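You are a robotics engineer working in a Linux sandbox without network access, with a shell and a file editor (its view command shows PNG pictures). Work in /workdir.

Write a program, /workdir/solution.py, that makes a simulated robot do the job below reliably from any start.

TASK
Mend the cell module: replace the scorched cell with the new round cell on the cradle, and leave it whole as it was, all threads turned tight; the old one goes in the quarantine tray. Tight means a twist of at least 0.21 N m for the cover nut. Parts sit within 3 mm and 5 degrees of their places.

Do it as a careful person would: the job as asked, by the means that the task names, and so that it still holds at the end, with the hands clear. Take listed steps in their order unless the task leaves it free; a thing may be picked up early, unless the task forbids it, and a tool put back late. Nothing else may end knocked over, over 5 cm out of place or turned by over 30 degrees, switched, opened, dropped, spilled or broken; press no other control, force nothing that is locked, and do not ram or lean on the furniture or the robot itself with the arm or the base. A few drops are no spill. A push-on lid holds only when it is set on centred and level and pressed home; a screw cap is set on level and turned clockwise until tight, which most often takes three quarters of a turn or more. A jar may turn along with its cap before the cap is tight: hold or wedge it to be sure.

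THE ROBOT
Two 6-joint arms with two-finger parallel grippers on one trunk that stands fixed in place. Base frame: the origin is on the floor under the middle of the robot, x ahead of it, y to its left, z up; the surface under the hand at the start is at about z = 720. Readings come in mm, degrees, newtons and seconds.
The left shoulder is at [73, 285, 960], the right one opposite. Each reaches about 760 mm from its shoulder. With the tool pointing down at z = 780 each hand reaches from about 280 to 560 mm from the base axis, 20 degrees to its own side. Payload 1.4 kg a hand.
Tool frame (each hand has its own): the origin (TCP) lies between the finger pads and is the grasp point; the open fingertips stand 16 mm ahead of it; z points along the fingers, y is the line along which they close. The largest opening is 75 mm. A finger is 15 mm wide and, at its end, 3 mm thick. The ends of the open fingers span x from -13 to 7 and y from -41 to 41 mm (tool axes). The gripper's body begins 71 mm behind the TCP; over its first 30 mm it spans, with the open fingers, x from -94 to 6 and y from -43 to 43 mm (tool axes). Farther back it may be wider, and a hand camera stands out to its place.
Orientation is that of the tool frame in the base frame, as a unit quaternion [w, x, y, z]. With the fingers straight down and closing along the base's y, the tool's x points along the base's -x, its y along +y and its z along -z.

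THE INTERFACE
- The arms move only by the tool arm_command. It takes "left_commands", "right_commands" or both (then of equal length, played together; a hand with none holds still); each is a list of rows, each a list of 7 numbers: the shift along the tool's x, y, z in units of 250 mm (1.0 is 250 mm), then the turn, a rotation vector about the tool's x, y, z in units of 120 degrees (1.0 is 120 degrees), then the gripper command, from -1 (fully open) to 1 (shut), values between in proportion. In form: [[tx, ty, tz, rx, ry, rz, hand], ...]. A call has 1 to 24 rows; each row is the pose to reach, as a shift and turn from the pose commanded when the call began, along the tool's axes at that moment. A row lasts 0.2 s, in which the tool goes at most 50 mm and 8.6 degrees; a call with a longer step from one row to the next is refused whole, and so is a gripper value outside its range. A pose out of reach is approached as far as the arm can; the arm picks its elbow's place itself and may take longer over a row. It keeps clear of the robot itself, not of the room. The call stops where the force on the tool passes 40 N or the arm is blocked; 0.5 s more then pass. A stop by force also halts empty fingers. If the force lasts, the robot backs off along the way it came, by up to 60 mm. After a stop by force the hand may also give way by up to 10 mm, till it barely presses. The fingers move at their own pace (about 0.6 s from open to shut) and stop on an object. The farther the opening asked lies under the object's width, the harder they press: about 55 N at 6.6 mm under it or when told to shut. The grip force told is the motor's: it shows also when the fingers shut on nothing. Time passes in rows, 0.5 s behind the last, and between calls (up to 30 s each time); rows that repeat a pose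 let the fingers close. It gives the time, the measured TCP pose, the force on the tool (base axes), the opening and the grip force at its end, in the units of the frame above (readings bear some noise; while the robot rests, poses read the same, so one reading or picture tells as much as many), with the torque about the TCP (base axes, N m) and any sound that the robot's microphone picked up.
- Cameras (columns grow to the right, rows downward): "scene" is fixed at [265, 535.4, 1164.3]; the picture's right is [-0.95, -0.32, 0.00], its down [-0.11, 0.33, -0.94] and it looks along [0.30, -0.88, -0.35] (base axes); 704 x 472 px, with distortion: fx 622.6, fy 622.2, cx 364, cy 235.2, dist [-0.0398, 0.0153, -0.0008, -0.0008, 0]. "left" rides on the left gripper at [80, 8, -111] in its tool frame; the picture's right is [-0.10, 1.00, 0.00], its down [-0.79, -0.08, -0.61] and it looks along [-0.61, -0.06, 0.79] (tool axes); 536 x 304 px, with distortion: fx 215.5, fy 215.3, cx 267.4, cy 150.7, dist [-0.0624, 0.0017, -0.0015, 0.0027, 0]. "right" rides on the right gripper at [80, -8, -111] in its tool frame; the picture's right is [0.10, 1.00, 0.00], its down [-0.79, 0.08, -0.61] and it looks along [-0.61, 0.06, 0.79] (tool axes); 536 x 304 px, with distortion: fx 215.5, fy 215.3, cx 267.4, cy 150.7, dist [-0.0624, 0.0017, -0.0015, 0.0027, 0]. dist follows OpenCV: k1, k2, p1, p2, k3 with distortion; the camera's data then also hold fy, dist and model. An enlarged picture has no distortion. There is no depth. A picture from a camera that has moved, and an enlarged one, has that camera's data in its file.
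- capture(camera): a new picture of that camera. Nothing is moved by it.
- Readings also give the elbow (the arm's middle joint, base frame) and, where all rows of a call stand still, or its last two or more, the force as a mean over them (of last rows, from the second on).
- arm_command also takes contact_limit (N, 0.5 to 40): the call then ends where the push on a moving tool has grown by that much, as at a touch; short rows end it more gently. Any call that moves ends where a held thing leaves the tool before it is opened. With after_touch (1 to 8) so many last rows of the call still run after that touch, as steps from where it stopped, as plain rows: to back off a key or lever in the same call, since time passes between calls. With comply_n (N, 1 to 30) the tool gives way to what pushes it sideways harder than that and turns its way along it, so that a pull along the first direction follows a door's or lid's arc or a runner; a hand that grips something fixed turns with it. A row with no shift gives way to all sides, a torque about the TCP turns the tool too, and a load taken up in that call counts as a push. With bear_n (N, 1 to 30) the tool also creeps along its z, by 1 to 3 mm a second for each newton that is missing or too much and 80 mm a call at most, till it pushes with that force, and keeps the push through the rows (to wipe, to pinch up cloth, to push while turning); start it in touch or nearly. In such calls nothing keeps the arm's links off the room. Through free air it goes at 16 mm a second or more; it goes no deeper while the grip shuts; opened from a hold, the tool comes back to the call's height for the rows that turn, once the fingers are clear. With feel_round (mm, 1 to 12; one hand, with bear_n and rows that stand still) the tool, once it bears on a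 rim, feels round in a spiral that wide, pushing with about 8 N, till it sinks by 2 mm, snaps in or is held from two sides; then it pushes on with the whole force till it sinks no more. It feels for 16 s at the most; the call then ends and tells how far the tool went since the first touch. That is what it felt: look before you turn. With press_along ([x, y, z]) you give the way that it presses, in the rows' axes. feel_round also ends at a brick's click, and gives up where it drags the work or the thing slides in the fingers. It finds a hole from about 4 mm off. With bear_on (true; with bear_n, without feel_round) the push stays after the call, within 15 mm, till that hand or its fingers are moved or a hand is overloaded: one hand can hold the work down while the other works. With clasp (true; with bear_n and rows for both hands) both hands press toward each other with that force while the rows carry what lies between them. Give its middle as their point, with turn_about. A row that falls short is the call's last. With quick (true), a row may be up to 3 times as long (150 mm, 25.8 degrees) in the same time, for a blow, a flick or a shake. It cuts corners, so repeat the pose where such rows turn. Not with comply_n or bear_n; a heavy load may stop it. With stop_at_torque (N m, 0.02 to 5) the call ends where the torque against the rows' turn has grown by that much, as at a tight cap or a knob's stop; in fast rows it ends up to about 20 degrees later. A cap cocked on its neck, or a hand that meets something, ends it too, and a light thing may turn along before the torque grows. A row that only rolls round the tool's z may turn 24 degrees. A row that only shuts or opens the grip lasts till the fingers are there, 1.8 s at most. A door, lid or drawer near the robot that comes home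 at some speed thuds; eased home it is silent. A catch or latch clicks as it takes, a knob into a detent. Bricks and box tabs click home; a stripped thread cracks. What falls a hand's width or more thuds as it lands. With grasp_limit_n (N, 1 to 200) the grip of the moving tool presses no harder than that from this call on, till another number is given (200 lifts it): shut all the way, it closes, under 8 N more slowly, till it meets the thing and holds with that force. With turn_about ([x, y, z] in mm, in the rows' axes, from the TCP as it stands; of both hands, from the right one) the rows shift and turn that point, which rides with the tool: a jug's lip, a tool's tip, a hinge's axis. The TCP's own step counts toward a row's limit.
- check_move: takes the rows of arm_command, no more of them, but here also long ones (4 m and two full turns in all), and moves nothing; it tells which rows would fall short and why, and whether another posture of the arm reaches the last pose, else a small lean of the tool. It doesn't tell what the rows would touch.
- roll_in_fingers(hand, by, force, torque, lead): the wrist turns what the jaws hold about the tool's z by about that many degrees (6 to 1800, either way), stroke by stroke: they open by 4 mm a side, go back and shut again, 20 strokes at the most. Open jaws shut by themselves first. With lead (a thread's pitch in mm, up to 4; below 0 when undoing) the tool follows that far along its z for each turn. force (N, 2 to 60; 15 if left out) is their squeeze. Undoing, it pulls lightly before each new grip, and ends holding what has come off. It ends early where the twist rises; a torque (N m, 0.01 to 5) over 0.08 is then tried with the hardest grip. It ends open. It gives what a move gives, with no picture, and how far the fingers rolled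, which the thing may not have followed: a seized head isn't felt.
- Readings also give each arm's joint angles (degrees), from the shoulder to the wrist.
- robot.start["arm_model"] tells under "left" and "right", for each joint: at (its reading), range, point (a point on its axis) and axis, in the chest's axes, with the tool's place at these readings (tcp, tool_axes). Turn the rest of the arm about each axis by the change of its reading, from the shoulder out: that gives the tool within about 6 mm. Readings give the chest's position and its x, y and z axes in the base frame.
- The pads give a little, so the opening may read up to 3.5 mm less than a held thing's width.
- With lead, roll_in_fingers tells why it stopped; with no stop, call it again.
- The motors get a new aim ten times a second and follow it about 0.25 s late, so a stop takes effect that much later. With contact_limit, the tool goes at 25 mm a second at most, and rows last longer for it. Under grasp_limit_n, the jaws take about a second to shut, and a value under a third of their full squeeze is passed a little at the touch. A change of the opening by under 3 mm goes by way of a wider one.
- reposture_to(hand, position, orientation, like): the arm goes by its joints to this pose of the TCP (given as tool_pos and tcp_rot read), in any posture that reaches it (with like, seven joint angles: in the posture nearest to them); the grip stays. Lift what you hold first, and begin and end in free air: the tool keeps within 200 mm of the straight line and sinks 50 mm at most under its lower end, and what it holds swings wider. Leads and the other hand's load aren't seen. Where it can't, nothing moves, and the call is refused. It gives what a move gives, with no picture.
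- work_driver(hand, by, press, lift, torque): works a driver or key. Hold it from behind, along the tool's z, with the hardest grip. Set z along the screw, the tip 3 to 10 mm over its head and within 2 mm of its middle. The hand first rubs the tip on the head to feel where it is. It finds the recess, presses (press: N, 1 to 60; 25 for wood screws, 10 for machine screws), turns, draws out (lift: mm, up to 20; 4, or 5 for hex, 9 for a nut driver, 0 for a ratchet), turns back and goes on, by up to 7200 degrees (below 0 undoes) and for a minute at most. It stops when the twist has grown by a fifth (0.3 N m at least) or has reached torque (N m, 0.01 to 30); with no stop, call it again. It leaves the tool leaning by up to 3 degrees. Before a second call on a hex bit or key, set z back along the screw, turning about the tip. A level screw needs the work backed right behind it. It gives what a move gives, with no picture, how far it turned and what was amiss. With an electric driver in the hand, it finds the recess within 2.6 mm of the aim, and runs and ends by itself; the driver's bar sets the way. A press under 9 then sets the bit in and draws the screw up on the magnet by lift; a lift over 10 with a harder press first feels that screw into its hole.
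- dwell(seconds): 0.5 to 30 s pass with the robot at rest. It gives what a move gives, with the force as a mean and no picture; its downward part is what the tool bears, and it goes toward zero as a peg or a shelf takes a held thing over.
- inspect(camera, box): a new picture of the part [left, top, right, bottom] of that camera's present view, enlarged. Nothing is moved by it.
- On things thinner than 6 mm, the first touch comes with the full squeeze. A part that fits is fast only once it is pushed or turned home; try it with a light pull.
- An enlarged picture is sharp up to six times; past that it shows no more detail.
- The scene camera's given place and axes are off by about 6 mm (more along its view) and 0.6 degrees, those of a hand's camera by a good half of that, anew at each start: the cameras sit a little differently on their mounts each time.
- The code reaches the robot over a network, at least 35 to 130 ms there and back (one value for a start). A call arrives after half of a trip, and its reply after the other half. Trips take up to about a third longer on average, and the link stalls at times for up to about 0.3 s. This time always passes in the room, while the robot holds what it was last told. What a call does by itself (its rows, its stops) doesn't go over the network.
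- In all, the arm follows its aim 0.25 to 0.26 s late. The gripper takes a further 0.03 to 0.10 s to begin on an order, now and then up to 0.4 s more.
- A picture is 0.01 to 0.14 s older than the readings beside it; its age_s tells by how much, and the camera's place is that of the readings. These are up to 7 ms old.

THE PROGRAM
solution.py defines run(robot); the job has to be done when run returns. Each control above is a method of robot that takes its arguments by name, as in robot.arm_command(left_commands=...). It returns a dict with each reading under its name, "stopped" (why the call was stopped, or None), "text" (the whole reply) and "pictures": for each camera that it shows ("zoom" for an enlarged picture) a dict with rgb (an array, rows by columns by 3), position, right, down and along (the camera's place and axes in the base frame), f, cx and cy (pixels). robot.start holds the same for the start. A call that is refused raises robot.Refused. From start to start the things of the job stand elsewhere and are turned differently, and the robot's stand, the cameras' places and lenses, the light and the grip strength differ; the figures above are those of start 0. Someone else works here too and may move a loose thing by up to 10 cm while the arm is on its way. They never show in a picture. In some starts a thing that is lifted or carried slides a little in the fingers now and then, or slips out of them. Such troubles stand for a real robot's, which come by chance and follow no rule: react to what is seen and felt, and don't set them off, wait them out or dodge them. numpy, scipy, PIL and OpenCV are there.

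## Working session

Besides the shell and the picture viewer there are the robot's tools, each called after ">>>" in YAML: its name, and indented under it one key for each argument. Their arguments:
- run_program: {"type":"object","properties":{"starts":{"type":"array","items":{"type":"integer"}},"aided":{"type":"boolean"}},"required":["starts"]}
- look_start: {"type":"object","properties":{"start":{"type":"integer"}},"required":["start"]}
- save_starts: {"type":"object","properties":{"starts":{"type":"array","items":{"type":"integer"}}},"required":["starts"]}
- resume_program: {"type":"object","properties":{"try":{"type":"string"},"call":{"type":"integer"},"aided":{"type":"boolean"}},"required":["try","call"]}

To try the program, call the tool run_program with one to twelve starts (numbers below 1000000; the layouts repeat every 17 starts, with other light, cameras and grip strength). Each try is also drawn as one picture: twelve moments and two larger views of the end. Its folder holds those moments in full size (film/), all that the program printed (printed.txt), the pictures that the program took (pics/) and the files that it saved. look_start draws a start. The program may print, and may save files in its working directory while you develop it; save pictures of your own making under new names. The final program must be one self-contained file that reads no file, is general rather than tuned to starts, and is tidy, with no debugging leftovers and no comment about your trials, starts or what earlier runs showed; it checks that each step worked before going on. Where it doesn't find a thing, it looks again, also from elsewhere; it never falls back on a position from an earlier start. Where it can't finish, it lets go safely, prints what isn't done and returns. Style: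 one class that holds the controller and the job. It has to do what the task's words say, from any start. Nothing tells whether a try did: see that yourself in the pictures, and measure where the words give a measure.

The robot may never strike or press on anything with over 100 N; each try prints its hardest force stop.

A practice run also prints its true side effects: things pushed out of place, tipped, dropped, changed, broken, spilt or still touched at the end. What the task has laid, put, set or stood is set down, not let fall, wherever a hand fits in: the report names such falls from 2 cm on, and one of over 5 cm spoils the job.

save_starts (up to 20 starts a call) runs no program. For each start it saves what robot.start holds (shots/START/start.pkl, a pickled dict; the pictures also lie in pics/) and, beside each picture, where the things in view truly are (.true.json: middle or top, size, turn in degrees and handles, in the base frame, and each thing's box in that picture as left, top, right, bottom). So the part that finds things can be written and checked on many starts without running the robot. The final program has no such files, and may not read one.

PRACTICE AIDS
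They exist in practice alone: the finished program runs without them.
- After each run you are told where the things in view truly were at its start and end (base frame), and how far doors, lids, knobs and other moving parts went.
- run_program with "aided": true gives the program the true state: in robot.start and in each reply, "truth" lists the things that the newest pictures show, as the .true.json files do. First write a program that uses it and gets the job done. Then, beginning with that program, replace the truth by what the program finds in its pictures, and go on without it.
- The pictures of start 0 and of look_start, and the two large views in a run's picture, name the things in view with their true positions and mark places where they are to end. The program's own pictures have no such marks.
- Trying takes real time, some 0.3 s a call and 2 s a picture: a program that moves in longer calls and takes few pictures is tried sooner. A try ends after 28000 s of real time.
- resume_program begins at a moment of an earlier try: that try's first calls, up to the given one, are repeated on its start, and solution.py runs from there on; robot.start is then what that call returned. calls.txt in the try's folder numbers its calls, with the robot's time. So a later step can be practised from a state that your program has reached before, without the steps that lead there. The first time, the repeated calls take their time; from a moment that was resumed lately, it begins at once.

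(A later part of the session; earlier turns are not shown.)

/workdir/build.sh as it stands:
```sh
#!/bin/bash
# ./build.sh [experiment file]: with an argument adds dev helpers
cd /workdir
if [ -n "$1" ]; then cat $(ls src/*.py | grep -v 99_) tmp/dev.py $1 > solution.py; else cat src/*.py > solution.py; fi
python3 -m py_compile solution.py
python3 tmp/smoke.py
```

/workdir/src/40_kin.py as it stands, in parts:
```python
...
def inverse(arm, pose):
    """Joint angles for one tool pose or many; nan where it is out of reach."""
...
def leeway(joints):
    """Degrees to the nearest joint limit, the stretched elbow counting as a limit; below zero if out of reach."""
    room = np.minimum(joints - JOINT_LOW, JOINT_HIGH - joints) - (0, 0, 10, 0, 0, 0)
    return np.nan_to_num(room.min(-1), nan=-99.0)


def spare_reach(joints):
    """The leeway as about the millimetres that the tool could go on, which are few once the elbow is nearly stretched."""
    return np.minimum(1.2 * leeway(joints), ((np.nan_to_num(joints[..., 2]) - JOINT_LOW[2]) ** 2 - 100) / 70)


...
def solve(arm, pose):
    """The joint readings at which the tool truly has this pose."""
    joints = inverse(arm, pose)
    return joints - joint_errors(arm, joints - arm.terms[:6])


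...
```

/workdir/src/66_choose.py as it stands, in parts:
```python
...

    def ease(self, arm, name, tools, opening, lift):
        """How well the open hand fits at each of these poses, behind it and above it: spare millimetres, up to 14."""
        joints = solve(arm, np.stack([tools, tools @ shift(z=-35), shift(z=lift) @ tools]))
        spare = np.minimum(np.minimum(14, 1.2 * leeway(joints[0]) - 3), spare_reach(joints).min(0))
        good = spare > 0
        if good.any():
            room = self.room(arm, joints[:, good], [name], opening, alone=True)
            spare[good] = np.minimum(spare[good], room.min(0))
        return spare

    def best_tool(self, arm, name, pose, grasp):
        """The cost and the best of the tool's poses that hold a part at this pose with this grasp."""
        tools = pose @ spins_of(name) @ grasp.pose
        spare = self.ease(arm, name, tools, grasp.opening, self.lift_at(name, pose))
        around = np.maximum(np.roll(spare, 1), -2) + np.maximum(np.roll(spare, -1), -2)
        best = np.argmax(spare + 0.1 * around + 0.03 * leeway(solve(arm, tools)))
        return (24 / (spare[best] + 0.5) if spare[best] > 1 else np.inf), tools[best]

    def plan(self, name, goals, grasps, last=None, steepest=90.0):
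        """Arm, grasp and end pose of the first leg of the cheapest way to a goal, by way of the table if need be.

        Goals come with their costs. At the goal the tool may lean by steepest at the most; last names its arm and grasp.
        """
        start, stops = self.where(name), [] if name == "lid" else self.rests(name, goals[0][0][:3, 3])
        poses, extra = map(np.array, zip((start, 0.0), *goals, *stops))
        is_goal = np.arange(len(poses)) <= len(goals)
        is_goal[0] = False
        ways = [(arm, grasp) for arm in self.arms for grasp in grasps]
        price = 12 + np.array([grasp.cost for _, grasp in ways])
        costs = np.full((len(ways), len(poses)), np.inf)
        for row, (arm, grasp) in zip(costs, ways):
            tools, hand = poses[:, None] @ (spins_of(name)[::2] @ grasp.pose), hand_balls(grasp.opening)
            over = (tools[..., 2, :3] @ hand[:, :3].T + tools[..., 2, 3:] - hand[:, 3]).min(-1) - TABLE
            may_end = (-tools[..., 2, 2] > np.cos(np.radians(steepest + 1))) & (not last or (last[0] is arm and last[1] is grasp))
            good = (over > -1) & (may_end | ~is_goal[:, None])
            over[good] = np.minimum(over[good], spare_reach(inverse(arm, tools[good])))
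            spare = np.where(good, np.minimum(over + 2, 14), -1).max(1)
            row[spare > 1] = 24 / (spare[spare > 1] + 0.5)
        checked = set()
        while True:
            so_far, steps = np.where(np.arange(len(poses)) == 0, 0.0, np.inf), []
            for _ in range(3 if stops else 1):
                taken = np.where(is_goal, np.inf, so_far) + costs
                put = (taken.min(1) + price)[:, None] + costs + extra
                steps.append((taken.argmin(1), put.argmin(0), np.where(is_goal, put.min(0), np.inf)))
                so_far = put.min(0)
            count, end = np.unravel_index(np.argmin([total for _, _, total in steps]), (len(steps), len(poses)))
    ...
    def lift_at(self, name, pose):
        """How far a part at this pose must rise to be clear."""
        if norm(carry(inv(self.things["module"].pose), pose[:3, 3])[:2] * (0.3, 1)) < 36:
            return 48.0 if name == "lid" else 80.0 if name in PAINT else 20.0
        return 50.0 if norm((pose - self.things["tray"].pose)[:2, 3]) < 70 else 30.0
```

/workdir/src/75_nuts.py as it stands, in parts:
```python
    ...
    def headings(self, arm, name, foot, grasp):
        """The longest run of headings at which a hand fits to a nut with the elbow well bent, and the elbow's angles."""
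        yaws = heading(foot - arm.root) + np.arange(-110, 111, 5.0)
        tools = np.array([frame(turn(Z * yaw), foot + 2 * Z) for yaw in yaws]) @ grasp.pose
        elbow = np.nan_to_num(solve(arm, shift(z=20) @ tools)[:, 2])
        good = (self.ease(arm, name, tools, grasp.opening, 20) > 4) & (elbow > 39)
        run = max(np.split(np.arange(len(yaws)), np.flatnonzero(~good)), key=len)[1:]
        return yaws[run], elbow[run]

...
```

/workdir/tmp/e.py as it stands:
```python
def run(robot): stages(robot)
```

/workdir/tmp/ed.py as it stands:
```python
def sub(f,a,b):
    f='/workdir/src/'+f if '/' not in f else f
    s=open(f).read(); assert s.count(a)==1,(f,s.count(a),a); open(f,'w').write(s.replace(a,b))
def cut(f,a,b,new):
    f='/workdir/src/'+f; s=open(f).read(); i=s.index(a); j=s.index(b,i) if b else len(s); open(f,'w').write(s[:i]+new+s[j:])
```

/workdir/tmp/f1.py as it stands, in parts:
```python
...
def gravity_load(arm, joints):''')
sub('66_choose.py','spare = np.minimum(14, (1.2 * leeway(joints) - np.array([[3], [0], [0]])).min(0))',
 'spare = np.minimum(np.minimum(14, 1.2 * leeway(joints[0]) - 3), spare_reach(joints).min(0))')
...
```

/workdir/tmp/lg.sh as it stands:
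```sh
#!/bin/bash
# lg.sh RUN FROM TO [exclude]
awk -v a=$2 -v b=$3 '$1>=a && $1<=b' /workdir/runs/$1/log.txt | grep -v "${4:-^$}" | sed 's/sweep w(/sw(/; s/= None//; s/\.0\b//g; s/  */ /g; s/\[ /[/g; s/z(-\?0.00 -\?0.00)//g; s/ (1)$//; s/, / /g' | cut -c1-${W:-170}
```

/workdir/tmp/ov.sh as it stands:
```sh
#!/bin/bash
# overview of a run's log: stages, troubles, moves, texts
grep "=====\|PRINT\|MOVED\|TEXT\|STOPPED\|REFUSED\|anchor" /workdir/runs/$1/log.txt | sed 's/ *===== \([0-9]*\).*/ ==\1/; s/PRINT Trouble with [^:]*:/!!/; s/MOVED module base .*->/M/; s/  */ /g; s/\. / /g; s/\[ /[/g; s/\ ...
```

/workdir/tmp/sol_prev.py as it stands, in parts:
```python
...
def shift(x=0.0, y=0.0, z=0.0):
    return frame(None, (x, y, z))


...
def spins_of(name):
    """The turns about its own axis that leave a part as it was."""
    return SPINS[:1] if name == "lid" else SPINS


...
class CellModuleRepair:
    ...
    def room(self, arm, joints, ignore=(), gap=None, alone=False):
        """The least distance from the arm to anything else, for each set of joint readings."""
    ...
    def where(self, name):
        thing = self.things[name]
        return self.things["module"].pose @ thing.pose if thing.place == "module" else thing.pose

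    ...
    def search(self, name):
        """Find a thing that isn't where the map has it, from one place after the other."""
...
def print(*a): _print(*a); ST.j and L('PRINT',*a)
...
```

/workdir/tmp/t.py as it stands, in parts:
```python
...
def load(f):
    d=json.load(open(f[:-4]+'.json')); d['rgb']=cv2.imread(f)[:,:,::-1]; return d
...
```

```bash
cd /workdir; cat > tmp/f2.py <<'E'
from ed import *
cut('66_choose.py','    def ease(','    def plan(','''    def ease(self, arm, name, tools, opening, lift):
        """How well the open hand fits at each of these poses, behind it and above it: spare room and reach, up to 14 mm."""
        joints = solve(arm, np.stack([tools, tools @ shift(z=-35), shift(z=lift) @ tools]))
        reach = np.minimum(np.minimum(14, 1.2 * leeway(joints[0]) - 3), spare_reach(joints).min(0))
        spare, good = reach.copy(), reach > 0
        if good.any():
            spare[good] = np.minimum(reach[good], self.room(arm, joints[:, good], [name], opening, alone=True).min(0))
        return spare, reach

    def best_tool(self, arm, name, pose, grasp):
        """The cost and the best of the tool's poses that hold a part at this pose with this grasp."""
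        tools = pose @ spins_of(name) @ grasp.pose
        spare, reach = self.ease(arm, name, tools, grasp.opening, self.lift_at(name, pose))
        around = np.maximum(np.roll(spare, 1), -2) + np.maximum(np.roll(spare, -1), -2)
        best = np.argmax(spare + 0.1 * around + 0.1 * reach + 0.03 * leeway(solve(arm, tools)))
        return (24 / (spare[best] + 0.5) + (14 - reach[best]) / 2 if spare[best] > 1 else np.inf), tools[best]

''')
sub('66_choose.py','''            over[good] = np.minimum(over[good], spare_reach(inverse(arm, tools[good])))
            spare = np.where(good, np.minimum(over + 2, 14), -1).max(1)
            row[spare > 1] = 24 / (spare[spare > 1] + 0.5)
''','''            reach = np.full(good.shape, -1.0)
            reach[good] = np.minimum(14, spare_reach(inverse(arm, tools[good])) + 2)
            spare = np.minimum(over + 2, reach)
            row[:] = np.where(spare > 1, 24 / (np.abs(spare) + 0.5) + (14 - reach) / 2, np.inf).min(1)
''')
sub('75_nuts.py','grasp.opening, 20) > 4)','grasp.opening, 20)[0] > 4)')
E
cd tmp; python3 f2.py; cd ..; ./build.sh tmp/e.py; cd tmp; time python3 t31.py solution; python3 -c "
import pickle
a=pickle.load(open('sol_prev.res','rb'));b=pickle.load(open('solution.res','rb'))
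print(len(a))
for k in a:
    if a[k]!=b[k] or '!!' in b[k]: print(k,a[k],'->',b[k])"
```

```text
smoke ok at reposture_to
94
('041_start18', 3) rG(-180 w54) 1 (575 -400) -> rG(-175 w54) 1 (300 125)
('041_start18', 5) rG(-20 w32) 1 (464 90) -> rG(-30 w32) 1 (464 90)
('041_start20', 5) rG(-40 w32) 1 (533 148) -> rG(-40 w32) 1 (532 120)
('041_start22', 3) lG(155 w54) 1 (600 375) -> lG(150 w54) 1 (600 375)
('041_start22', 5) lG(-20 w32) 1 (486 203) -> lG(-30 w32) 1 (486 203)
('041_start22', 7) lG(155 w54) 1 (495 -24) -> lG(150 w54) 1 (495 -24)
('041_start26', 3) rG(-175 w54) 1 (500 -600) -> rG(-170 w54) 1 (300 -250)
('041_start27', 5) rG(-20 w32) 1 (525 4) -> rG(-30 w32) 1 (553 3)
('041_start28', 3) lG(180 w54) 1 (400 -25) -> lG(175 w54) 1 (400 -25)
('041_start28', 5) lG(-20 w32) 1 (615 311) -> lG(-30 w32) 1 (628 311)
('041_start28', 7) lG(180 w54) 1 (497 116) -> lG(175 w54) 1 (497 116)
('041_start30', 3) lG(180 w54) 1 (500 400) -> lG(170 w54) 1 (500 400)
('041_start30', 5) lG(-30 w32) 1 (641 177) -> lG(-40 w32) 1 (641 177)
('041_start30', 6) rG(-132 w32) 3 (400 -250) -> rG(-140 w32) 3 (400 -250)
('041_start30', 7) lG(175 w54) 1 (488 73) -> lG(170 w54) 1 (488 73)
('040_start21', 5) rG(-40 w32) 1 (527 154) -> rG(-48 w32) 1 (540 154)
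('040_start21', 6) rG(-90 w32) 3 (350 -400) -> rG(90 w32) 3 (350 -400)
('040_start24', 3) lG(-180 w54) 1 (475 500) -> lG(-170 w54) 1 (500 600)
('040_start24', 5) lG(-20 w32) 1 (614 348) -> lG(-30 w32) 1 (627 348)
('040_start24', 6) rG(-132 w32) 3 (400 200) -> rG(-140 w32) 3 (400 200)
('040_start24', 7) lG(-180 w54) 1 (540 182) -> lG(-170 w54) 1 (540 182)
('040_start25', 3) lG(170 w54) 1 (575 425) -> lG(165 w54) 1 (575 425)
('040_start25', 5) lG(-40 w32) 1 (694 189) -> lG(-40 w32) 1 (681 186)
('040_start25', 7) lG(170 w54) 1 (505 61) -> lG(165 w54) 1 (505 61)
('/036_start0', 3) rG(-160 w54) 1 (425 125) -> rG(-155 w54) 1 (475 100)
('/036_start0', 5) rG(-30 w32) 1 (608 -56) -> rG(-40 w32) 1 (608 -56)
('/036_start0', 7) rG(-160 w54) 1 (477 -229) -> rG(-155 w54) 1 (477 -229)
('036_start14', 3) rG(-160 w54) 1 (600 -225) -> rG(-155 w54) 1 (600 -225)
('036_start14', 6) lG(48 w32) 2 (400 600) -> lG(40 w32) 2 (350 -50)
('036_start14', 7) rG(-160 w54) 1 (452 -31) -> rG(-150 w54) 1 (452 -31)
('/036_start2', 6) rG(-90 w32) 3 (350 -200) -> rG(-75 w32) 3 (400 -550)
('/036_start8', 5) lG(-40 w32) 1 (696 187) -> lG(-40 w32) 1 (683 185)
real	0m28.570s
user	0m28.278s
sys	0m0.460s
```

```bash
cd /workdir; cat > tmp/sl.py <<'E'
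import sys,re,glob,numpy as np
for f in sorted(sum((glob.glob('/workdir/runs/%s*/log.txt'%r) for r in sys.argv[1:]),[])):
    prev=None; out=[]; n=0
    for l in open(f):
        if '=====' in l: st=l.split('=====')[1].split()[0]
        if 'close ' in l: prev=None
        if 'check_hold' in l:
            m=np.array(re.search(r'mid\[(.*?)\]',l).group(1).split(),float); ax=np.array(re.search(r'ax\[(.*?)\]',l).group(1).split(),float); n+=1
            if 'False' in l: out.append('s%s@%s FALSE'%(st,l.split()[0]))
            if prev is not None and (np.abs(m-prev[0]).max()>1.5 or np.abs(ax-prev[1]).max()>.05): out.append('s%s@%s d%s a%s'%(st,l.split()[0],(m-prev[0]).round(1),(ax-prev[1]).round(2)))
            prev=m,ax
    print(f.split('/')[-2],n,*out)
E
python3 tmp/sl.py 036 040 041
```

```text
036_start0 21
036_start14 24
036_start2 20
036_start8 20 s5@263 d[ 1.2  0.3 -3.4] a[-0.05  0.    0.04]
040_start21 26 s8@462 d[1.3 2.3 0. ] a[0.   0.01 0.  ]
040_start23 20 s5@262 d[1.4 0.  3. ] a[-0.04  0.    0.03] s6@324 d[2.3 1.3 5.2] a[0.09 0.04 0.09] s7@409 d[-0.4 -0.6  3.4] a[0. 0. 0.]
040_start24 20 s2@269 d[-0.4 -0.2  2.4] a[0.02 0.   0.  ] s3@296 d[0.1 0.1 6.4] a[ 0.   -0.01  0.  ] s6@375 d[2.6 0.1 3.6] a[-0.01  0.    0.01]
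040_start25 20
041_start18 8
041_start20 18
041_start22 18
041_start26 25 s1@126 d[0.2 0.  2.9] a[ 0.02  0.   -0.01] s6@326 d[-1.7  0.5 -0.1] a[ 0.   -0.01  0.  ] s6@351 d[ 2.  -0.1 -0.6] a[0.01 0.01 0.  ] s7@392 d[ 0.3 -0.7  5.1] a[0.01 0.   0.  ]
041_start27 20
041_start28 18 s2@272 d[-2.4  0.2  1.8] a[ 0.06 -0.01 -0.04]
041_start29 23 s5@272 d[-1.2 -0.9  1.9] a[ 0.   -0.01  0.  ] s6@349 d[ 0.5 -0.3 -1.6] a[-0.01  0.    0.  ]
041_start30 20 s6@301 d[-0.3  0.1  3. ] a[-0.01  0.    0.02] s6@351 d[ 0.9  0.1 -1.9] a[-0.01 -0.    0.  ]
```

>>> run_program:
  starts: [31,32,33,34,35,36,38,40,41,42,49,50]
  aided: true

```text
start 31: the program ran to its end; ended at 492 s after 230 calls; force stops 0; side effects: none; picture: runs/042_start31/film.png
truly, at the start (base frame, mm): module base middle [462.0, -28.0, 776.0], turned -94.0 degrees; round cell middle [466.0, 28.0, 765.0], turned -94.0 degrees; round cell middle [460.0, -46.0, 765.0], turned -94.0 degrees; round cell middle [457.0, -84.0, 765.0], turned -94.0 degrees; round cell middle [672.0, 64.0, 741.0], turned 48.0 degrees; cell comb middle [462.0, -28.0, 798.0], turned -94.0 degrees; module cover middle [462.0, -28.0, 814.0], turned -94.0 degrees; cover nut middle [469.0, 66.0, 833.0], turned -94.0 degrees; cover nut middle [454.0, -122.0, 833.0], turned -94.0 degrees; scorched cell middle [463.0, -9.0, 765.0], turned -94.0 degrees; bin top [356.0, 238.0, 724.0], turned -60.0 degrees; quarantine tray middle [356.0, 238.0, 737.0], turned -60.0 degrees; leaflet middle [564.0, 331.0, 853.0], turned -45.0 degrees
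truly, at the end (base frame, mm): module base middle [460.0, -27.0, 776.0], turned -93.0 degrees; round cell middle [463.0, 29.0, 765.0], turned -94.0 degrees; round cell middle [459.0, -45.0, 765.0], turned -94.0 degrees; round cell middle [456.0, -83.0, 765.0], turned -93.0 degrees; round cell middle [672.0, 64.0, 741.0], turned 48.0 degrees; cell comb middle [460.0, -27.0, 798.0], turned -93.0 degrees; module cover middle [460.0, -27.0, 814.0], turned -93.0 degrees; cover nut middle [330.0, 60.0, 729.0], turned -16.0 degrees; cover nut middle [558.0, -193.0, 729.0], turned 58.0 degrees; scorched cell middle [461.0, -8.0, 765.0], turned -94.0 degrees; bin top [356.0, 238.0, 724.0], turned -60.0 degrees; quarantine tray middle [356.0, 238.0, 737.0], turned -60.0 degrees; leaflet middle [564.0, 331.0, 853.0], turned -45.0 degrees; cradle middle [672.0, 64.0, 726.0], turned -42.0 degrees
Trouble with taking the lid off: no arm can move the lid to its place
Trouble with taking the lid off: no arm can move the lid to its place
Trouble with taking the lid off: no arm can move the lid to its place
FAILED stage 3 from call 216 at 230

start 32: the program ran to its end; ended at 1555 s after 706 calls; force stops 0; side effects: none; picture: runs/042_start32/film.png
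truly, at the start (base frame, mm): module base middle [504.0, 50.0, 776.0], turned -70.0 degrees; round cell middle [484.0, 103.0, 765.0], turned -70.0 degrees; round cell middle [510.0, 32.0, 765.0], turned -70.0 degrees; round cell middle [523.0, -3.0, 765.0], turned -70.0 degrees; round cell middle [554.0, -198.0, 741.0], turned 32.0 degrees; cell comb middle [504.0, 50.0, 798.0], turned -70.0 degrees; module cover middle [504.0, 50.0, 814.0], turned -70.0 degrees; cover nut middle [471.0, 138.0, 833.0], turned -70.0 degrees; cover nut middle [537.0, -38.0, 833.0], turned -70.0 degrees; scorched cell middle [497.0, 67.0, 765.0], turned -70.0 degrees; bin top [653.0, 126.0, 724.0], turned -96.0 degrees; cradle middle [554.0, -198.0, 726.0], turned -58.0 degrees
truly, at the end (base frame, mm): module base middle [498.0, 49.0, 776.0], turned -71.0 degrees; round cell middle [480.0, 102.0, 765.0], turned -71.0 degrees; round cell middle [504.0, 31.0, 765.0], turned -71.0 degrees; round cell middle [516.0, -5.0, 765.0], turned -71.0 degrees; round cell middle [492.0, 66.0, 765.0], turned -72.0 degrees; cell comb middle [498.0, 48.0, 798.0], turned -71.0 degrees; module cover middle [498.0, 48.0, 814.0], turned -71.0 degrees; cover nut middle [468.0, 138.0, 833.0], turned 117.0 degrees; cover nut middle [528.0, -40.0, 833.0], turned -104.0 degrees; scorched cell middle [660.0, 123.0, 759.0], turned -27.0 degrees; bin top [653.0, 126.0, 724.0], turned -96.0 degrees; cradle middle [553.0, -198.0, 726.0], turned -58.0 degrees
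done to 14 call 706 t 1555.0

start 33: the program ran to its end; ended at 1344 s after 665 calls; force stops 0; side effects: none; picture: runs/042_start33/film.png
truly, at the start (base frame, mm): module base middle [457.0, 121.0, 776.0], turned -48.0 degrees; round cell middle [419.0, 163.0, 765.0], turned -48.0 degrees; round cell middle [469.0, 108.0, 765.0], turned -48.0 degrees; round cell middle [495.0, 80.0, 765.0], turned -48.0 degrees; round cell middle [576.0, -266.0, 741.0], turned 28.0 degrees; cell comb middle [457.0, 121.0, 798.0], turned -48.0 degrees; module cover middle [457.0, 121.0, 814.0], turned -48.0 degrees; cover nut middle [393.0, 191.0, 833.0], turned -48.0 degrees; cover nut middle [520.0, 52.0, 833.0], turned -48.0 degrees; scorched cell middle [444.0, 135.0, 765.0], turned -48.0 degrees; quarantine tray middle [625.0, 305.0, 737.0], turned -90.0 degrees
truly, at the end (base frame, mm): module base middle [453.0, 121.0, 776.0], turned -46.0 degrees; round cell middle [415.0, 162.0, 765.0], turned -46.0 degrees; round cell middle [466.0, 108.0, 765.0], turned -47.0 degrees; round cell middle [492.0, 81.0, 765.0], turned -46.0 degrees; round cell middle [440.0, 135.0, 765.0], turned -168.0 degrees; cell comb middle [454.0, 121.0, 798.0], turned -46.0 degrees; module cover middle [454.0, 121.0, 814.0], turned -45.0 degrees; cover nut middle [388.0, 189.0, 833.0], turned 146.0 degrees; cover nut middle [518.0, 54.0, 833.0], turned -46.0 degrees; scorched cell middle [628.0, 304.0, 759.0], turned -1.0 degrees; bin top [625.0, 305.0, 724.0], turned -90.0 degrees; quarantine tray middle [625.0, 305.0, 737.0], turned -90.0 degrees; cradle middle [576.0, -266.0, 726.0], turned -62.0 degrees
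done to 14 call 665 t 1344.3

start 34: the program ran to its end; ended at 1255 s after 640 calls; force stops 0; side effects: none; picture: runs/042_start34/film.png
truly, at the start (base frame, mm): module base middle [480.0, -216.0, 776.0], turned -123.0 degrees; round cell middle [511.0, -168.0, 765.0], turned -123.0 degrees; round cell middle [470.0, -231.0, 765.0], turned -123.0 degrees; round cell middle [450.0, -263.0, 765.0], turned -123.0 degrees; round cell middle [631.0, -333.0, 741.0], turned 16.0 degrees; cell comb middle [480.0, -216.0, 798.0], turned -123.0 degrees; module cover middle [480.0, -216.0, 814.0], turned -123.0 degrees; cover nut middle [531.0, -137.0, 833.0], turned -123.0 degrees; cover nut middle [429.0, -295.0, 833.0], turned -123.0 degrees; scorched cell middle [490.0, -200.0, 765.0], turned -123.0 degrees; bin top [590.0, -23.0, 724.0], turned -162.0 degrees; quarantine tray middle [590.0, -23.0, 737.0], turned -162.0 degrees
truly, at the end (base frame, mm): module base middle [474.0, -206.0, 776.0], turned -129.0 degrees; round cell middle [509.0, -162.0, 765.0], turned -129.0 degrees; round cell middle [462.0, -220.0, 765.0], turned -129.0 degrees; round cell middle [438.0, -249.0, 765.0], turned -130.0 degrees; round cell middle [486.0, -191.0, 765.0], turned -150.0 degrees; cell comb middle [474.0, -205.0, 798.0], turned -129.0 degrees; module cover middle [474.0, -205.0, 814.0], turned -129.0 degrees; cover nut middle [533.0, -133.0, 833.0], turned -20.0 degrees; cover nut middle [414.0, -279.0, 833.0], turned 0.0 degrees; scorched cell middle [597.0, -24.0, 759.0], turned -152.0 degrees; bin top [590.0, -23.0, 724.0], turned -162.0 degrees; cradle middle [632.0, -333.0, 726.0], turned -74.0 degrees
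done to 14 call 640 t 1255.2

start 35: the program ran to its end; ended at 1628 s after 738 calls; force stops 0; side effects: none; picture: runs/042_start35/film.png
truly, at the start (base frame, mm): module base middle [529.0, -126.0, 776.0], turned -72.0 degrees; round cell middle [511.0, -72.0, 765.0], turned -72.0 degrees; round cell middle [535.0, -143.0, 765.0], turned -72.0 degrees; round cell middle [546.0, -179.0, 765.0], turned -72.0 degrees; round cell middle [410.0, -393.0, 741.0], turned 17.0 degrees; cell comb middle [529.0, -126.0, 798.0], turned -72.0 degrees; module cover middle [529.0, -126.0, 814.0], turned -72.0 degrees; cover nut middle [500.0, -36.0, 833.0], turned -72.0 degrees; cover nut middle [558.0, -215.0, 833.0], turned -72.0 degrees; scorched cell middle [523.0, -108.0, 765.0], turned -72.0 degrees; bin top [452.0, 100.0, 724.0], turned -32.0 degrees; quarantine tray middle [452.0, 100.0, 737.0], turned -32.0 degrees; cradle middle [410.0, -393.0, 726.0], turned -73.0 degrees
truly, at the end (base frame, mm): module base middle [527.0, -127.0, 776.0], turned -71.0 degrees; round cell middle [509.0, -74.0, 765.0], turned -71.0 degrees; round cell middle [533.0, -145.0, 765.0], turned -71.0 degrees; round cell middle [546.0, -180.0, 765.0], turned -71.0 degrees; round cell middle [521.0, -110.0, 765.0], turned 79.0 degrees; cell comb middle [527.0, -128.0, 798.0], turned -71.0 degrees; module cover middle [527.0, -128.0, 814.0], turned -71.0 degrees; cover nut middle [497.0, -38.0, 833.0], turned -34.0 degrees; cover nut middle [557.0, -216.0, 833.0], turned 40.0 degrees; scorched cell middle [456.0, 101.0, 759.0], turned -122.0 degrees; bin top [452.0, 100.0, 724.0], turned -32.0 degrees; cradle middle [410.0, -394.0, 726.0], turned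 -74.0 degrees; quarantine tray middle [452.0, 100.0, 737.0], turned -32.0 degrees
done to 14 call 738 t 1627.7

start 36: the program ran to its end; ended at 1332 s after 721 calls; force stops 0; side effects: none; picture: runs/042_start36/film.png
truly, at the start (base frame, mm): module base middle [518.0, -346.0, 776.0], turned -101.0 degrees; round cell middle [529.0, -291.0, 765.0], turned -101.0 degrees; round cell middle [515.0, -365.0, 765.0], turned -101.0 degrees; round cell middle [508.0, -401.0, 765.0], turned -101.0 degrees; round cell middle [675.0, -348.0, 741.0], turned 23.0 degrees; cell comb middle [518.0, -346.0, 798.0], turned -101.0 degrees; module cover middle [518.0, -346.0, 814.0], turned -101.0 degrees; cover nut middle [536.0, -254.0, 833.0], turned -101.0 degrees; cover nut middle [501.0, -439.0, 833.0], turned -101.0 degrees; scorched cell middle [522.0, -328.0, 765.0], turned -101.0 degrees; bin top [458.0, -9.0, 724.0], turned 20.0 degrees; quarantine tray middle [458.0, -9.0, 737.0], turned 20.0 degrees
truly, at the end (base frame, mm): module base middle [513.0, -345.0, 776.0], turned -102.0 degrees; round cell middle [524.0, -291.0, 765.0], turned -101.0 degrees; round cell middle [509.0, -364.0, 765.0], turned -102.0 degrees; round cell middle [502.0, -401.0, 765.0], turned -102.0 degrees; round cell middle [516.0, -328.0, 765.0], turned -41.0 degrees; cell comb middle [512.0, -345.0, 798.0], turned -102.0 degrees; module cover middle [513.0, -345.0, 814.0], turned -102.0 degrees; cover nut middle [532.0, -253.0, 833.0], turned 102.0 degrees; cover nut middle [494.0, -437.0, 833.0], turned -130.0 degrees; scorched cell middle [458.0, -3.0, 759.0], turned -49.0 degrees; bin top [458.0, -9.0, 724.0], turned 20.0 degrees
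done to 14 call 721 t 1332.4

start 38: the program ran to its end; ended at 1370 s after 651 calls; force stops 0; side effects: none; picture: runs/042_start38/film.png
truly, at the start (base frame, mm): module base middle [495.0, -180.0, 776.0], turned -110.0 degrees; round cell middle [514.0, -127.0, 765.0], turned -110.0 degrees; round cell middle [489.0, -198.0, 765.0], turned -110.0 degrees; round cell middle [476.0, -233.0, 765.0], turned -110.0 degrees; round cell middle [492.0, -407.0, 741.0], turned 2.0 degrees; cell comb middle [495.0, -180.0, 798.0], turned -110.0 degrees; module cover middle [495.0, -180.0, 814.0], turned -110.0 degrees; cover nut middle [527.0, -92.0, 833.0], turned -110.0 degrees; cover nut middle [463.0, -268.0, 833.0], turned -110.0 degrees; scorched cell middle [501.0, -162.0, 765.0], turned -110.0 degrees; bin top [525.0, 205.0, 724.0], turned -90.0 degrees; cradle middle [492.0, -407.0, 726.0], turned -88.0 degrees; quarantine tray middle [525.0, 205.0, 737.0], turned -90.0 degrees
truly, at the end (base frame, mm): module base middle [493.0, -178.0, 776.0], turned -113.0 degrees; round cell middle [515.0, -126.0, 765.0], turned -112.0 degrees; round cell middle [486.0, -195.0, 765.0], turned -113.0 degrees; round cell middle [471.0, -230.0, 765.0], turned -113.0 degrees; round cell middle [500.0, -161.0, 765.0], turned 2.0 degrees; cell comb middle [493.0, -179.0, 798.0], turned -112.0 degrees; module cover middle [493.0, -179.0, 814.0], turned -112.0 degrees; cover nut middle [529.0, -91.0, 833.0], turned -72.0 degrees; cover nut middle [456.0, -265.0, 833.0], turned 34.0 degrees; scorched cell middle [534.0, 181.0, 759.0], turned -130.0 degrees; bin top [525.0, 205.0, 724.0], turned -90.0 degrees; cradle middle [492.0, -407.0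, 726.0], turned -88.0 degrees; quarantine tray middle [525.0, 205.0, 737.0], turned -90.0 degrees
done to 14 call 651 t 1369.5

start 40: the program ran to its end; ended at 1550 s after 803 calls; force stops 0; side effects: none; picture: runs/042_start40/film.png
truly, at the start (base frame, mm): module base middle [553.0, 195.0, 776.0], turned -99.0 degrees; round cell middle [562.0, 250.0, 765.0], turned -99.0 degrees; round cell middle [551.0, 176.0, 765.0], turned -99.0 degrees; round cell middle [545.0, 139.0, 765.0], turned -99.0 degrees; round cell middle [674.0, -140.0, 741.0], turned 0.0 degrees; cell comb middle [553.0, 195.0, 798.0], turned -99.0 degrees; module cover middle [553.0, 195.0, 814.0], turned -99.0 degrees; cover nut middle [568.0, 287.0, 833.0], turned -99.0 degrees; cover nut middle [539.0, 102.0, 833.0], turned -99.0 degrees; scorched cell middle [556.0, 213.0, 765.0], turned -99.0 degrees; bin top [675.0, 355.0, 724.0], turned -90.0 degrees
truly, at the end (base frame, mm): module base middle [545.0, 197.0, 776.0], turned -100.0 degrees; round cell middle [555.0, 253.0, 765.0], turned -100.0 degrees; round cell middle [542.0, 180.0, 765.0], turned -96.0 degrees; round cell middle [536.0, 142.0, 765.0], turned -99.0 degrees; round cell middle [548.0, 215.0, 765.0], turned -6.0 degrees; cell comb middle [546.0, 198.0, 798.0], turned -100.0 degrees; module cover middle [546.0, 198.0, 814.0], turned -100.0 degrees; cover nut middle [562.0, 290.0, 834.0], turned -51.0 degrees; cover nut middle [529.0, 105.0, 833.0], turned -151.0 degrees; scorched cell middle [680.0, 355.0, 759.0], turned -170.0 degrees; bin top [675.0, 355.0, 724.0], turned -90.0 degrees
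done to 14 call 803 t 1549.6

start 41: the program ran to its end; ended at 2338 s after 1164 calls; force stops 0; side effects: none; picture: runs/042_start41/film.png
truly, at the start (base frame, mm): module base middle [551.0, 154.0, 776.0], turned -128.0 degrees; round cell middle [586.0, 199.0, 765.0], turned -128.0 degrees; round cell middle [540.0, 139.0, 765.0], turned -128.0 degrees; round cell middle [517.0, 110.0, 765.0], turned -128.0 degrees; round cell middle [664.0, -82.0, 741.0], turned -29.0 degrees; cell comb middle [551.0, 154.0, 798.0], turned -128.0 degrees; module cover middle [551.0, 154.0, 814.0], turned -128.0 degrees; cover nut middle [609.0, 228.0, 833.0], turned -128.0 degrees; cover nut middle [494.0, 80.0, 833.0], turned -128.0 degrees; scorched cell middle [563.0, 169.0, 765.0], turned -128.0 degrees; bin top [625.0, 355.0, 724.0], turned -90.0 degrees; quarantine tray middle [625.0, 355.0, 737.0], turned -90.0 degrees
truly, at the end (base frame, mm): module base middle [539.0, 160.0, 776.0], turned -123.0 degrees; round cell middle [569.0, 207.0, 765.0], turned -123.0 degrees; round cell middle [529.0, 145.0, 765.0], turned -123.0 degrees; round cell middle [508.0, 113.0, 765.0], turned -123.0 degrees; round cell middle [549.0, 176.0, 765.0], turned 5.0 degrees; cell comb middle [539.0, 160.0, 802.0], turned -123.0 degrees; module cover middle [538.0, 161.0, 822.0], turned -123.0 degrees; cover nut middle [590.0, 239.0, 834.0], turned 13.0 degrees; cover nut middle [457.0, -21.0, 729.0], turned 164.0 degrees; scorched cell middle [629.0, 354.0, 759.0], turned -170.0 degrees; bin top [625.0, 355.0, 724.0], turned -90.0 degrees; quarantine tray middle [625.0, 355.0, 737.0], turned -90.0 degrees; leaflet middle [849.0, 29.0, 853.0],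 turned -96.0 degrees
Trouble with putting the lid back: the left arm met something on its way
Trouble with putting the lid back: the lid does not go home
Trouble with putting the right nut back: the right nut does not catch on its stud
Trouble with putting the right nut back: the right nut does not catch on its stud
Trouble with putting the right nut back: no arm can turn the right nut
FAILED stage 9 from call 832 at 1164

start 42: the program ran to its end; ended at 2088 s after 1030 calls; force stops 0; side effects: none; picture: runs/042_start42/film.png
truly, at the start (base frame, mm): module base middle [517.0, 73.0, 776.0], turned -67.0 degrees; round cell middle [495.0, 124.0, 765.0], turned -67.0 degrees; round cell middle [525.0, 55.0, 765.0], turned -67.0 degrees; round cell middle [539.0, 21.0, 765.0], turned -67.0 degrees; round cell middle [670.0, -166.0, 741.0], turned 3.0 degrees; cell comb middle [517.0, 73.0, 798.0], turned -67.0 degrees; module cover middle [517.0, 73.0, 814.0], turned -67.0 degrees; cover nut middle [481.0, 159.0, 833.0], turned -67.0 degrees; cover nut middle [554.0, -14.0, 833.0], turned -67.0 degrees; scorched cell middle [510.0, 90.0, 765.0], turned -67.0 degrees; bin top [671.0, 211.0, 724.0], turned 101.0 degrees; cradle middle [670.0, -166.0, 726.0], turned -87.0 degrees; quarantine tray middle [671.0, 211.0, 737.0], turned 101.0 degrees
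truly, at the end (base frame, mm): module base middle [503.0, 72.0, 776.0], turned -71.0 degrees; round cell middle [485.0, 125.0, 765.0], turned -71.0 degrees; round cell middle [509.0, 54.0, 765.0], turned -70.0 degrees; round cell middle [522.0, 19.0, 765.0], turned -71.0 degrees; round cell middle [497.0, 89.0, 765.0], turned -26.0 degrees; cell comb middle [503.0, 71.0, 798.0], turned -70.0 degrees; module cover middle [502.0, 72.0, 814.0], turned -70.0 degrees; cover nut middle [472.0, 160.0, 833.0], turned 127.0 degrees; cover nut middle [535.0, -17.0, 833.0], turned -143.0 degrees; scorched cell middle [671.0, 204.0, 759.0], turned -9.0 degrees; bin top [671.0, 211.0, 724.0], turned 101.0 degrees
Trouble with fitting the new cell: the right arm met something on its way
Trouble with putting the lid back: the lid does not go home
Trouble with putting the right nut back: the right nut could not be picked up
done to 14 call 1030 t 2088.4

start 49: the program ran to its end; ended at 1530 s after 707 calls; force stops 0; side effects: none; picture: runs/042_start49/film.png
truly, at the start (base frame, mm): module base middle [504.0, 50.0, 776.0], turned -70.0 degrees; round cell middle [484.0, 103.0, 765.0], turned -70.0 degrees; round cell middle [510.0, 32.0, 765.0], turned -70.0 degrees; round cell middle [523.0, -3.0, 765.0], turned -70.0 degrees; round cell middle [554.0, -198.0, 741.0], turned 32.0 degrees; cell comb middle [504.0, 50.0, 798.0], turned -70.0 degrees; module cover middle [504.0, 50.0, 814.0], turned -70.0 degrees; cover nut middle [471.0, 138.0, 833.0], turned -70.0 degrees; cover nut middle [537.0, -38.0, 833.0], turned -70.0 degrees; scorched cell middle [497.0, 67.0, 765.0], turned -70.0 degrees; bin top [653.0, 126.0, 724.0], turned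 -96.0 degrees; cradle middle [554.0, -198.0, 726.0], turned -58.0 degrees; quarantine tray middle [653.0, 126.0, 737.0], turned -96.0 degrees
truly, at the end (base frame, mm): module base middle [494.0, 49.0, 776.0], turned -70.0 degrees; round cell middle [475.0, 102.0, 765.0], turned -70.0 degrees; round cell middle [501.0, 32.0, 765.0], turned -70.0 degrees; round cell middle [513.0, -3.0, 765.0], turned -70.0 degrees; round cell middle [487.0, 67.0, 765.0], turned -70.0 degrees; cell comb middle [493.0, 50.0, 798.0], turned -70.0 degrees; module cover middle [493.0, 50.0, 814.0], turned -70.0 degrees; cover nut middle [462.0, 138.0, 833.0], turned 150.0 degrees; cover nut middle [526.0, -39.0, 833.0], turned -139.0 degrees; scorched cell middle [661.0, 125.0, 759.0], turned -26.0 degrees; bin top [653.0, 126.0, 724.0], turned -96.0 degrees; cradle middle [553.0, -198.0, 726.0], turned -58.0 degrees
done to 14 call 707 t 1529.8

start 50: the program ran to its end; ended at 1482 s after 740 calls; force stops 0; side effects: none; picture: runs/042_start50/film.png
truly, at the start (base frame, mm): module base middle [457.0, 121.0, 776.0], turned -48.0 degrees; round cell middle [419.0, 163.0, 765.0], turned -48.0 degrees; round cell middle [469.0, 108.0, 765.0], turned -48.0 degrees; round cell middle [495.0, 80.0, 765.0], turned -48.0 degrees; round cell middle [576.0, -266.0, 741.0], turned 28.0 degrees; cell comb middle [457.0, 121.0, 798.0], turned -48.0 degrees; module cover middle [457.0, 121.0, 814.0], turned -48.0 degrees; cover nut middle [393.0, 191.0, 833.0], turned -48.0 degrees; cover nut middle [520.0, 52.0, 833.0], turned -48.0 degrees; scorched cell middle [444.0, 135.0, 765.0], turned -48.0 degrees; bin top [625.0, 305.0, 724.0], turned -90.0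 degrees; quarantine tray middle [625.0, 305.0, 737.0], turned -90.0 degrees
truly, at the end (base frame, mm): module base middle [454.0, 121.0, 776.0], turned -49.0 degrees; round cell middle [417.0, 163.0, 765.0], turned -48.0 degrees; round cell middle [466.0, 107.0, 765.0], turned -48.0 degrees; round cell middle [490.0, 79.0, 765.0], turned -49.0 degrees; round cell middle [442.0, 136.0, 765.0], turned -170.0 degrees; cell comb middle [455.0, 121.0, 798.0], turned -49.0 degrees; module cover middle [455.0, 122.0, 814.0], turned -49.0 degrees; cover nut middle [392.0, 192.0, 833.0], turned 152.0 degrees; cover nut middle [516.0, 51.0, 833.0], turned -124.0 degrees; scorched cell middle [616.0, 306.0, 759.0], turned -10.0 degrees; bin top [625.0, 305.0, 724.0], turned -90.0 degrees; quarantine tray middle [625.0, 305.0, 737.0], turned -90.0 degrees; cradle middle [576.0, -266.0, 726.0], turned -63.0 degrees
done to 14 call 740 t 1482.0
```

```bash
cd /workdir; ls runs | tail -13 | tr '\n' ' '; for s in 31 32 33 34 35 36 38 40 41 42 49 50; do echo "--$s"; tmp/ov.sh 042_start$s | sed 's/0 ==0|1 anchor L|2 anchor R|//'; done; python3 tmp/sl.py 042
```

```text
041_start30 042_start31 042_start32 042_start33 042_start34 042_start35 042_start36 042_start38 042_start40 042_start41 042_start42 042_start49 042_start50 --31
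66 ==1|131 ==2|216 ==3|216 !! no arm can move the lid to its place|217 anchor L|219 anchor R|223 !! no arm can move the lid to its place|224 anchor L|226 anchor R|230 !! no arm can move the lid to its place|230 PRINT FAILED stage 3 from call 216 at 230|
--32
64 ==1|129 ==2|209 M [501 51 778 -71 1]|236 ==3|262 ==4|264 ==5|296 ==6|363 ==7|417 ==8|494 ==9|536 M [498 50 776 -71 0]|608 ==10|655 ==11|677 ==12|693 ==13|706 PRINT done to 14 call 706 t 1555.0|
--33
63 ==1|137 ==2|203 M [454 122 776 -46 0]|227 ==3|251 ==4|254 ==5|282 ==6|354 ==7|399 ==8|476 ==9|571 ==10|616 ==11|635 ==12|653 ==13|665 PRINT done to 14 call 665 t 1344.3|
--34
64 ==1|128 ==2|199 ==3|222 ==4|224 ==5|247 ==6|313 ==7|354 ==8|407 M [478 -213 776 -125 0]|432 M [476 -210 776 -127 0]|450 M [474 -206 776 -129 0]|467 ==9|544 ==10|592 ==11|616 ==12|628 ==13|640 PRINT done to 14 call 640 t 1255.2|
--35
65 ==1|157 ==2|171 anchor R|263 ==3|287 ==4|290 ==5|317 ==6|386 ==7|426 ==8|461 M [526 -127 776 -71 0]|531 ==9|611 anchor R|635 ==10|679 ==11|710 ==12|725 ==13|738 PRINT done to 14 call 738 t 1627.7|
--36
65 ==1|136 ==2|207 ==3|236 ==4|239 ==5|263 ==6|388 ==7|436 ==8|535 ==9|578 M [515 -345 777 -100 1]|629 ==10|671 ==11|694 ==12|707 ==13|721 PRINT done to 14 call 721 t 1332.4|
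--38
63 ==1|134 ==2|198 ==3|220 ==4|222 ==5|245 ==6|341 ==7|400 ==8|494 ==9|526 M [492 -178 776 -113 0]|565 ==10|603 ==11|623 ==12|638 ==13|651 PRINT done to 14 call 651 t 1369.5|
--40
51 anchor R|62 ==1|130 ==2|278 ==3|302 ==4|304 ==5|332 ==6|446 ==7|497 ==8|537 M [550 196 777 -100 1]|597 ==9|630 M [547 198 777 -99 0]|696 ==10|756 ==11|780 ==12|791 ==13|803 PRINT done to 14 call 803 t 1549.6|
--41
64 ==1|193 ==2|250 M [546 157 778 -129 1]|279 ==3|304 ==4|306 ==5|333 ==6|424 ==7|438 STOPPED stopped in row 1 (left hand): the held thing left the tool; the commanded pose is now the measured|438 TEXT stopped in row 1 (left hand): the held thing left the tool; the commanded pose is now the measured on|438 !! the left arm met something on its way|439 anchor L|441 anchor R|545 !! the lid does not go home|546 anchor L|557 anchor R|609 ==8|747 M [541 157 779 -124 2]|751 M [540 159 776 -124 0]|832 ==9|984 !! the right nut does not catch on its stud|985 anchor L|997 anchor R|1146 !! the right nut does not catch on its stud|1147 anchor L|1159 anchor R|1164 !! no arm can turn the right nut|1164 PRINT FAILED stage 9 from call 832 at 1164|
--42
63 ==1|127 ==2|220 M [514 74 779 -69 2]|223 M [513 72 776 -69 0]|248 ==3|271 ==4|273 ==5|300 ==6|313 STOPPED stopped in row 10 (right hand): the held thing left the tool; the commanded pose is now the measur|313 TEXT stopped in row 10 (right hand): the held thing left the tool; the commanded pose is now the measured |313 !! the right arm met something on its way|314 anchor L|316 anchor R|415 ==7|518 !! the lid does not go home|519 anchor L|532 anchor R|577 ==8|609 M [509 72 776 -67 0]|655 ==9|744 !! the right nut could not be picked up|745 anchor L|747 anchor R|856 M [505 73 777 -70 2]|923 ==10|978 ==11|1004 ==12|1017 ==13|1030 PRINT done to 14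 call 1030 t 2088.4|
--49
62 ==1|123 ==2|223 ==3|247 ==4|250 ==5|278 ==6|351 ==7|395 ==8|425 M [501 50 777 -70 1]|427 M [497 50 777 -68 0]|477 ==9|529 M [494 51 778 -70 1]|605 ==10|659 ==11|682 ==12|694 ==13|707 PRINT done to 14 call 707 t 1529.8|
--50
62 ==1|131 ==2|195 M [454 121 776 -48 0]|234 ==3|259 ==4|261 ==5|286 ==6|365 ==7|458 ==8|536 ==9|651 ==10|693 ==11|715 ==12|728 ==13|740 PRINT done to 14 call 740 t 1482.0|
042_start31 4
042_start32 19
042_start33 18
042_start34 19 s1@119 d[-1.6  0.5  1.8] a[ 0.01 -0.01 -0.01] s5@237 d[-1.6  0.2  3.6] a[ 0.04  0.01 -0.02] s8@370 d[ 0.7 -0.1 -1.9] a[-0.02  0.01  0.01]
042_start35 18
042_start36 20 s1@127 d[-0.2 -1.1  2.4] a[ 0.03 -0.   -0.01]
042_start38 20 s6@260 d[-0.8 -0.8  2. ] a[ 0. -0.  0.]
042_start40 20 s1@121 d[-0.7 -0.5  1.6] a[0.02 0.   0.  ] s8@514 d[-2.1  0.   1.5] a[ 0.03  0.   -0.01]
042_start41 40 s7@437 FALSE
042_start42 24 s2@238 d[-3.8  0.   5.9] a[ 0.01  0.01 -0.02] s7@521 d[1.3 0.5 5. ] a[ 0.   -0.    0.01]
042_start49 20
042_start50 18 s2@225 d[-1.2 -0.2  2.4] a[ 0.03  0.   -0.01]
```

```bash
cd /workdir; W=190 tmp/lg.sh 042_start41 424 612 "settle\|follow\|compare" | grep -v "line_up\|ease_down" | cut -c1-175 | head -70
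```

```text
424 918s measure ns new cell [5] = fit(0.97 115 <548.2 169.6 765 h-128.4 z(-0.00 -0.01)>) (0)
424 918s confirm L new cell [0.97 115] module<548.4 169.9 765 h-128.4 >
424 918s ===== 7 putting the lid back
424 918s plan lid [1] [20] = plan L G(-175 w54) <536.8 155.2 720 h-128.4 > final True legs 1 (0)
424 918s take> L lid G(-175 w54)
427 924s examine L lid = <449.8 475.2 646.5 h-88.8 z(0.01 -0.00)> [1.00 224] T[463 475 742] y-88 t0
433 931s close L lid G(-175 w54) gap 54 50
437 935s check_hold L = False [0.53 100] mid[-0.7 -0.4 2.5] ax[0.09 0. -1. ] gap 54.7 model[459. 477.5 777.3] T[469 476 744] y-88 t1
437 935s take = True (13)
437 935s hover> L <536.8 155.2 720 h-128.4 > [-86.16 68.38 6. ]
438 936s STOPPED stopped in row 1 (left hand): the held thing left the tool; the commanded pose is now the measured one
438 936s TEXT stopped in row 1 (left hand): the held thing left the tool; the commanded pose is now the measured one
438 936s PRINT Trouble with putting the lid back: the left arm met something on its way
438 936s recover>
439 937s anchor L
441 939s anchor R
442 940s look_over_module>
444 944s examine L module = <535.9 155.8 719.6 h-128.3 > [0.90 488] T[546 156 776] y-128 t0
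445 944s measure ns new cell [5] = fit(0.99 123 <547.2 171.8 766.7 h-128.3 z(-0.01 0.00)>) (0)
445 944s confirm L new cell [0.99 123] module<547.5 170.6 765 h-128.3 >
445 944s search> lid
451 950s examine L lid 40 = <459 478.4 652.5 h-88 z(0.00 -0.03)> [0.85 280] T[469 476 744] y-88 t1
451 950s plan lid [1] [20] = plan L G(-175 w54) <535.9 155.8 720 h-128.3 > final True legs 1 (0)
451 950s take> L lid G(-175 w54)
454 956s examine L lid = <455.9 478 649.3 h-87.9 z(0.01 -0.02)> [1.00 222] T[469 476 744] y-88 t1
460 964s close L lid G(-175 w54) gap 54 50
464 968s check_hold L = True [1.00 149] mid[-1.4 -0.1 0.6] ax[0.09 -0.01 -1. ] gap 54 model[455. 475.1 767.8] T[465 475 771] y-88 t1
464 968s take = True (13)
464 968s hover> L <535.9 155.8 720 h-128.3 > [-86.33 68.17 6. ]
466 972s check_hold L = True [1.00 149] mid[-1.4 -0. 1. ] ax[0.09 -0.01 -1. ] gap 54 model[449.8 226.8 862.7] T[458 227 866] y-128 t1
466 972s hover = <535.9 155.8 720 h-128.3 > (2)
467 972s examine L module = <536.7 155.5 719.7 h-128.1 z(0.01 0.00)> [0.89 490] T[546 156 776] y-128 t0
467 972s mate> L <0 0 0 h0 > 40
545 1095s PRINT Trouble with putting the lid back: the lid does not go home
545 1095s recover>
546 1096s anchor L
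546 1096s put_aside> L
546 1096s hover> L <450 475 648 h-88.1 >
548 1100s check_hold L = True [0.99 149] mid[-1.4 0.3 0.3] ax[0.07 -0.01 -1. ] gap 54 model[450.7 474.3 766.9] T[461 474 770] y-88 t1
548 1100s hover = <450 475 648 h-88.1 > (2)
548 1100s set_down> L <450 475 648 h-88.1 >
551 1105s lower L = 2 err[3.7 2.6 2. ] F[2.2 0. 2.2] (2)
551 1105s release> L
556 1111s examine L lid = <457.5 476.8 650.5 h-88.4 z(-0.06 -0.01)> [1.00 222] T[464 475 744] y-88 t5
557 1112s anchor R
558 1113s look_over_module>
560 1117s examine L module = <536.3 155.3 720.3 h-128.2 z(-0.00 0.01)> [0.90 564] T[546 156 776] y-128 t0
561 1117s measure ns new cell [5] = fit(0.97 145 <547 171.3 767.8 h-128.2 z(-0.01 -0.00)>) (0)
561 1117s confirm L new cell [0.97 145] module<547.7 170.5 765 h-128.2 >
561 1117s plan lid [1] [20] = plan L G(-175 w54) <536.1 155.8 720 h-128.2 > final True legs 1 (0)
561 1117s take> L lid G(-175 w54)
564 1122s examine L lid = <457.1 476 649.3 h-88.3 z(-0.06 -0.00)> [1.00 221] T[464 475 744] y-88 t5
575 1135s close L lid G(-175 w54) gap 54 50
579 1138s check_hold L = True [1.00 149] mid[-0.4 -0.3 1.3] ax[0.09 -0.01 -1. ] gap 54 model[452.3 476.4 769.8] T[463 475 773] y-88 t5
579 1138s take = True (18)
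579 1138s hover> L <536.1 155.8 720 h-128.2 > [-86.42 68.06 6. ]
581 1142s check_hold L = True [1.00 149] mid[-0.7 0.2 1.3] ax[0.09 -0.01 -1. ] gap 54 model[452.4 224.9 864.3] T[460 226 867] y-128 t1
581 1142s hover = <536.1 155.8 720 h-128.2 > (2)
582 1142s examine L module = <536.4 154.9 719.9 h-128.1 z(0.01 0.00)> [0.88 480] T[546 156 776] y-128 t0
582 1142s mate> L <0 0 0 h0 > 40
603 1180s lower L = 2.3 err[1.9 0. 2.3] F[5.7 -1.4 2. ] (2)
603 1180s release> L
608 1186s examine L module = <542.1 152.3 722.3 h-128.2 z(-0.05 0.05)> [0.85 232] T[546 156 776] y-128 t0
609 1186s measure ns lid [5] = fit(0.98 219 <541.2 152.8 722.2 h-128.3 z(-0.04 0.04)>) (0)
609 1186s confirm L lid [0.98 219] module<538.3 156.2 720 h-128.2 >
609 1186s ===== 8 putting the left nut back
609 1186s strokes left nut = w(L 36 0. r6.00) (0)
609 1186s start_nut> w(L 36 0. r6.00)
609 1186s plan left nut [1] [5] = plan L G(144 w27) <596.5 230 830 h0 > final True legs 1 (0)
609 1186s take> L left nut G(144 w27)
```

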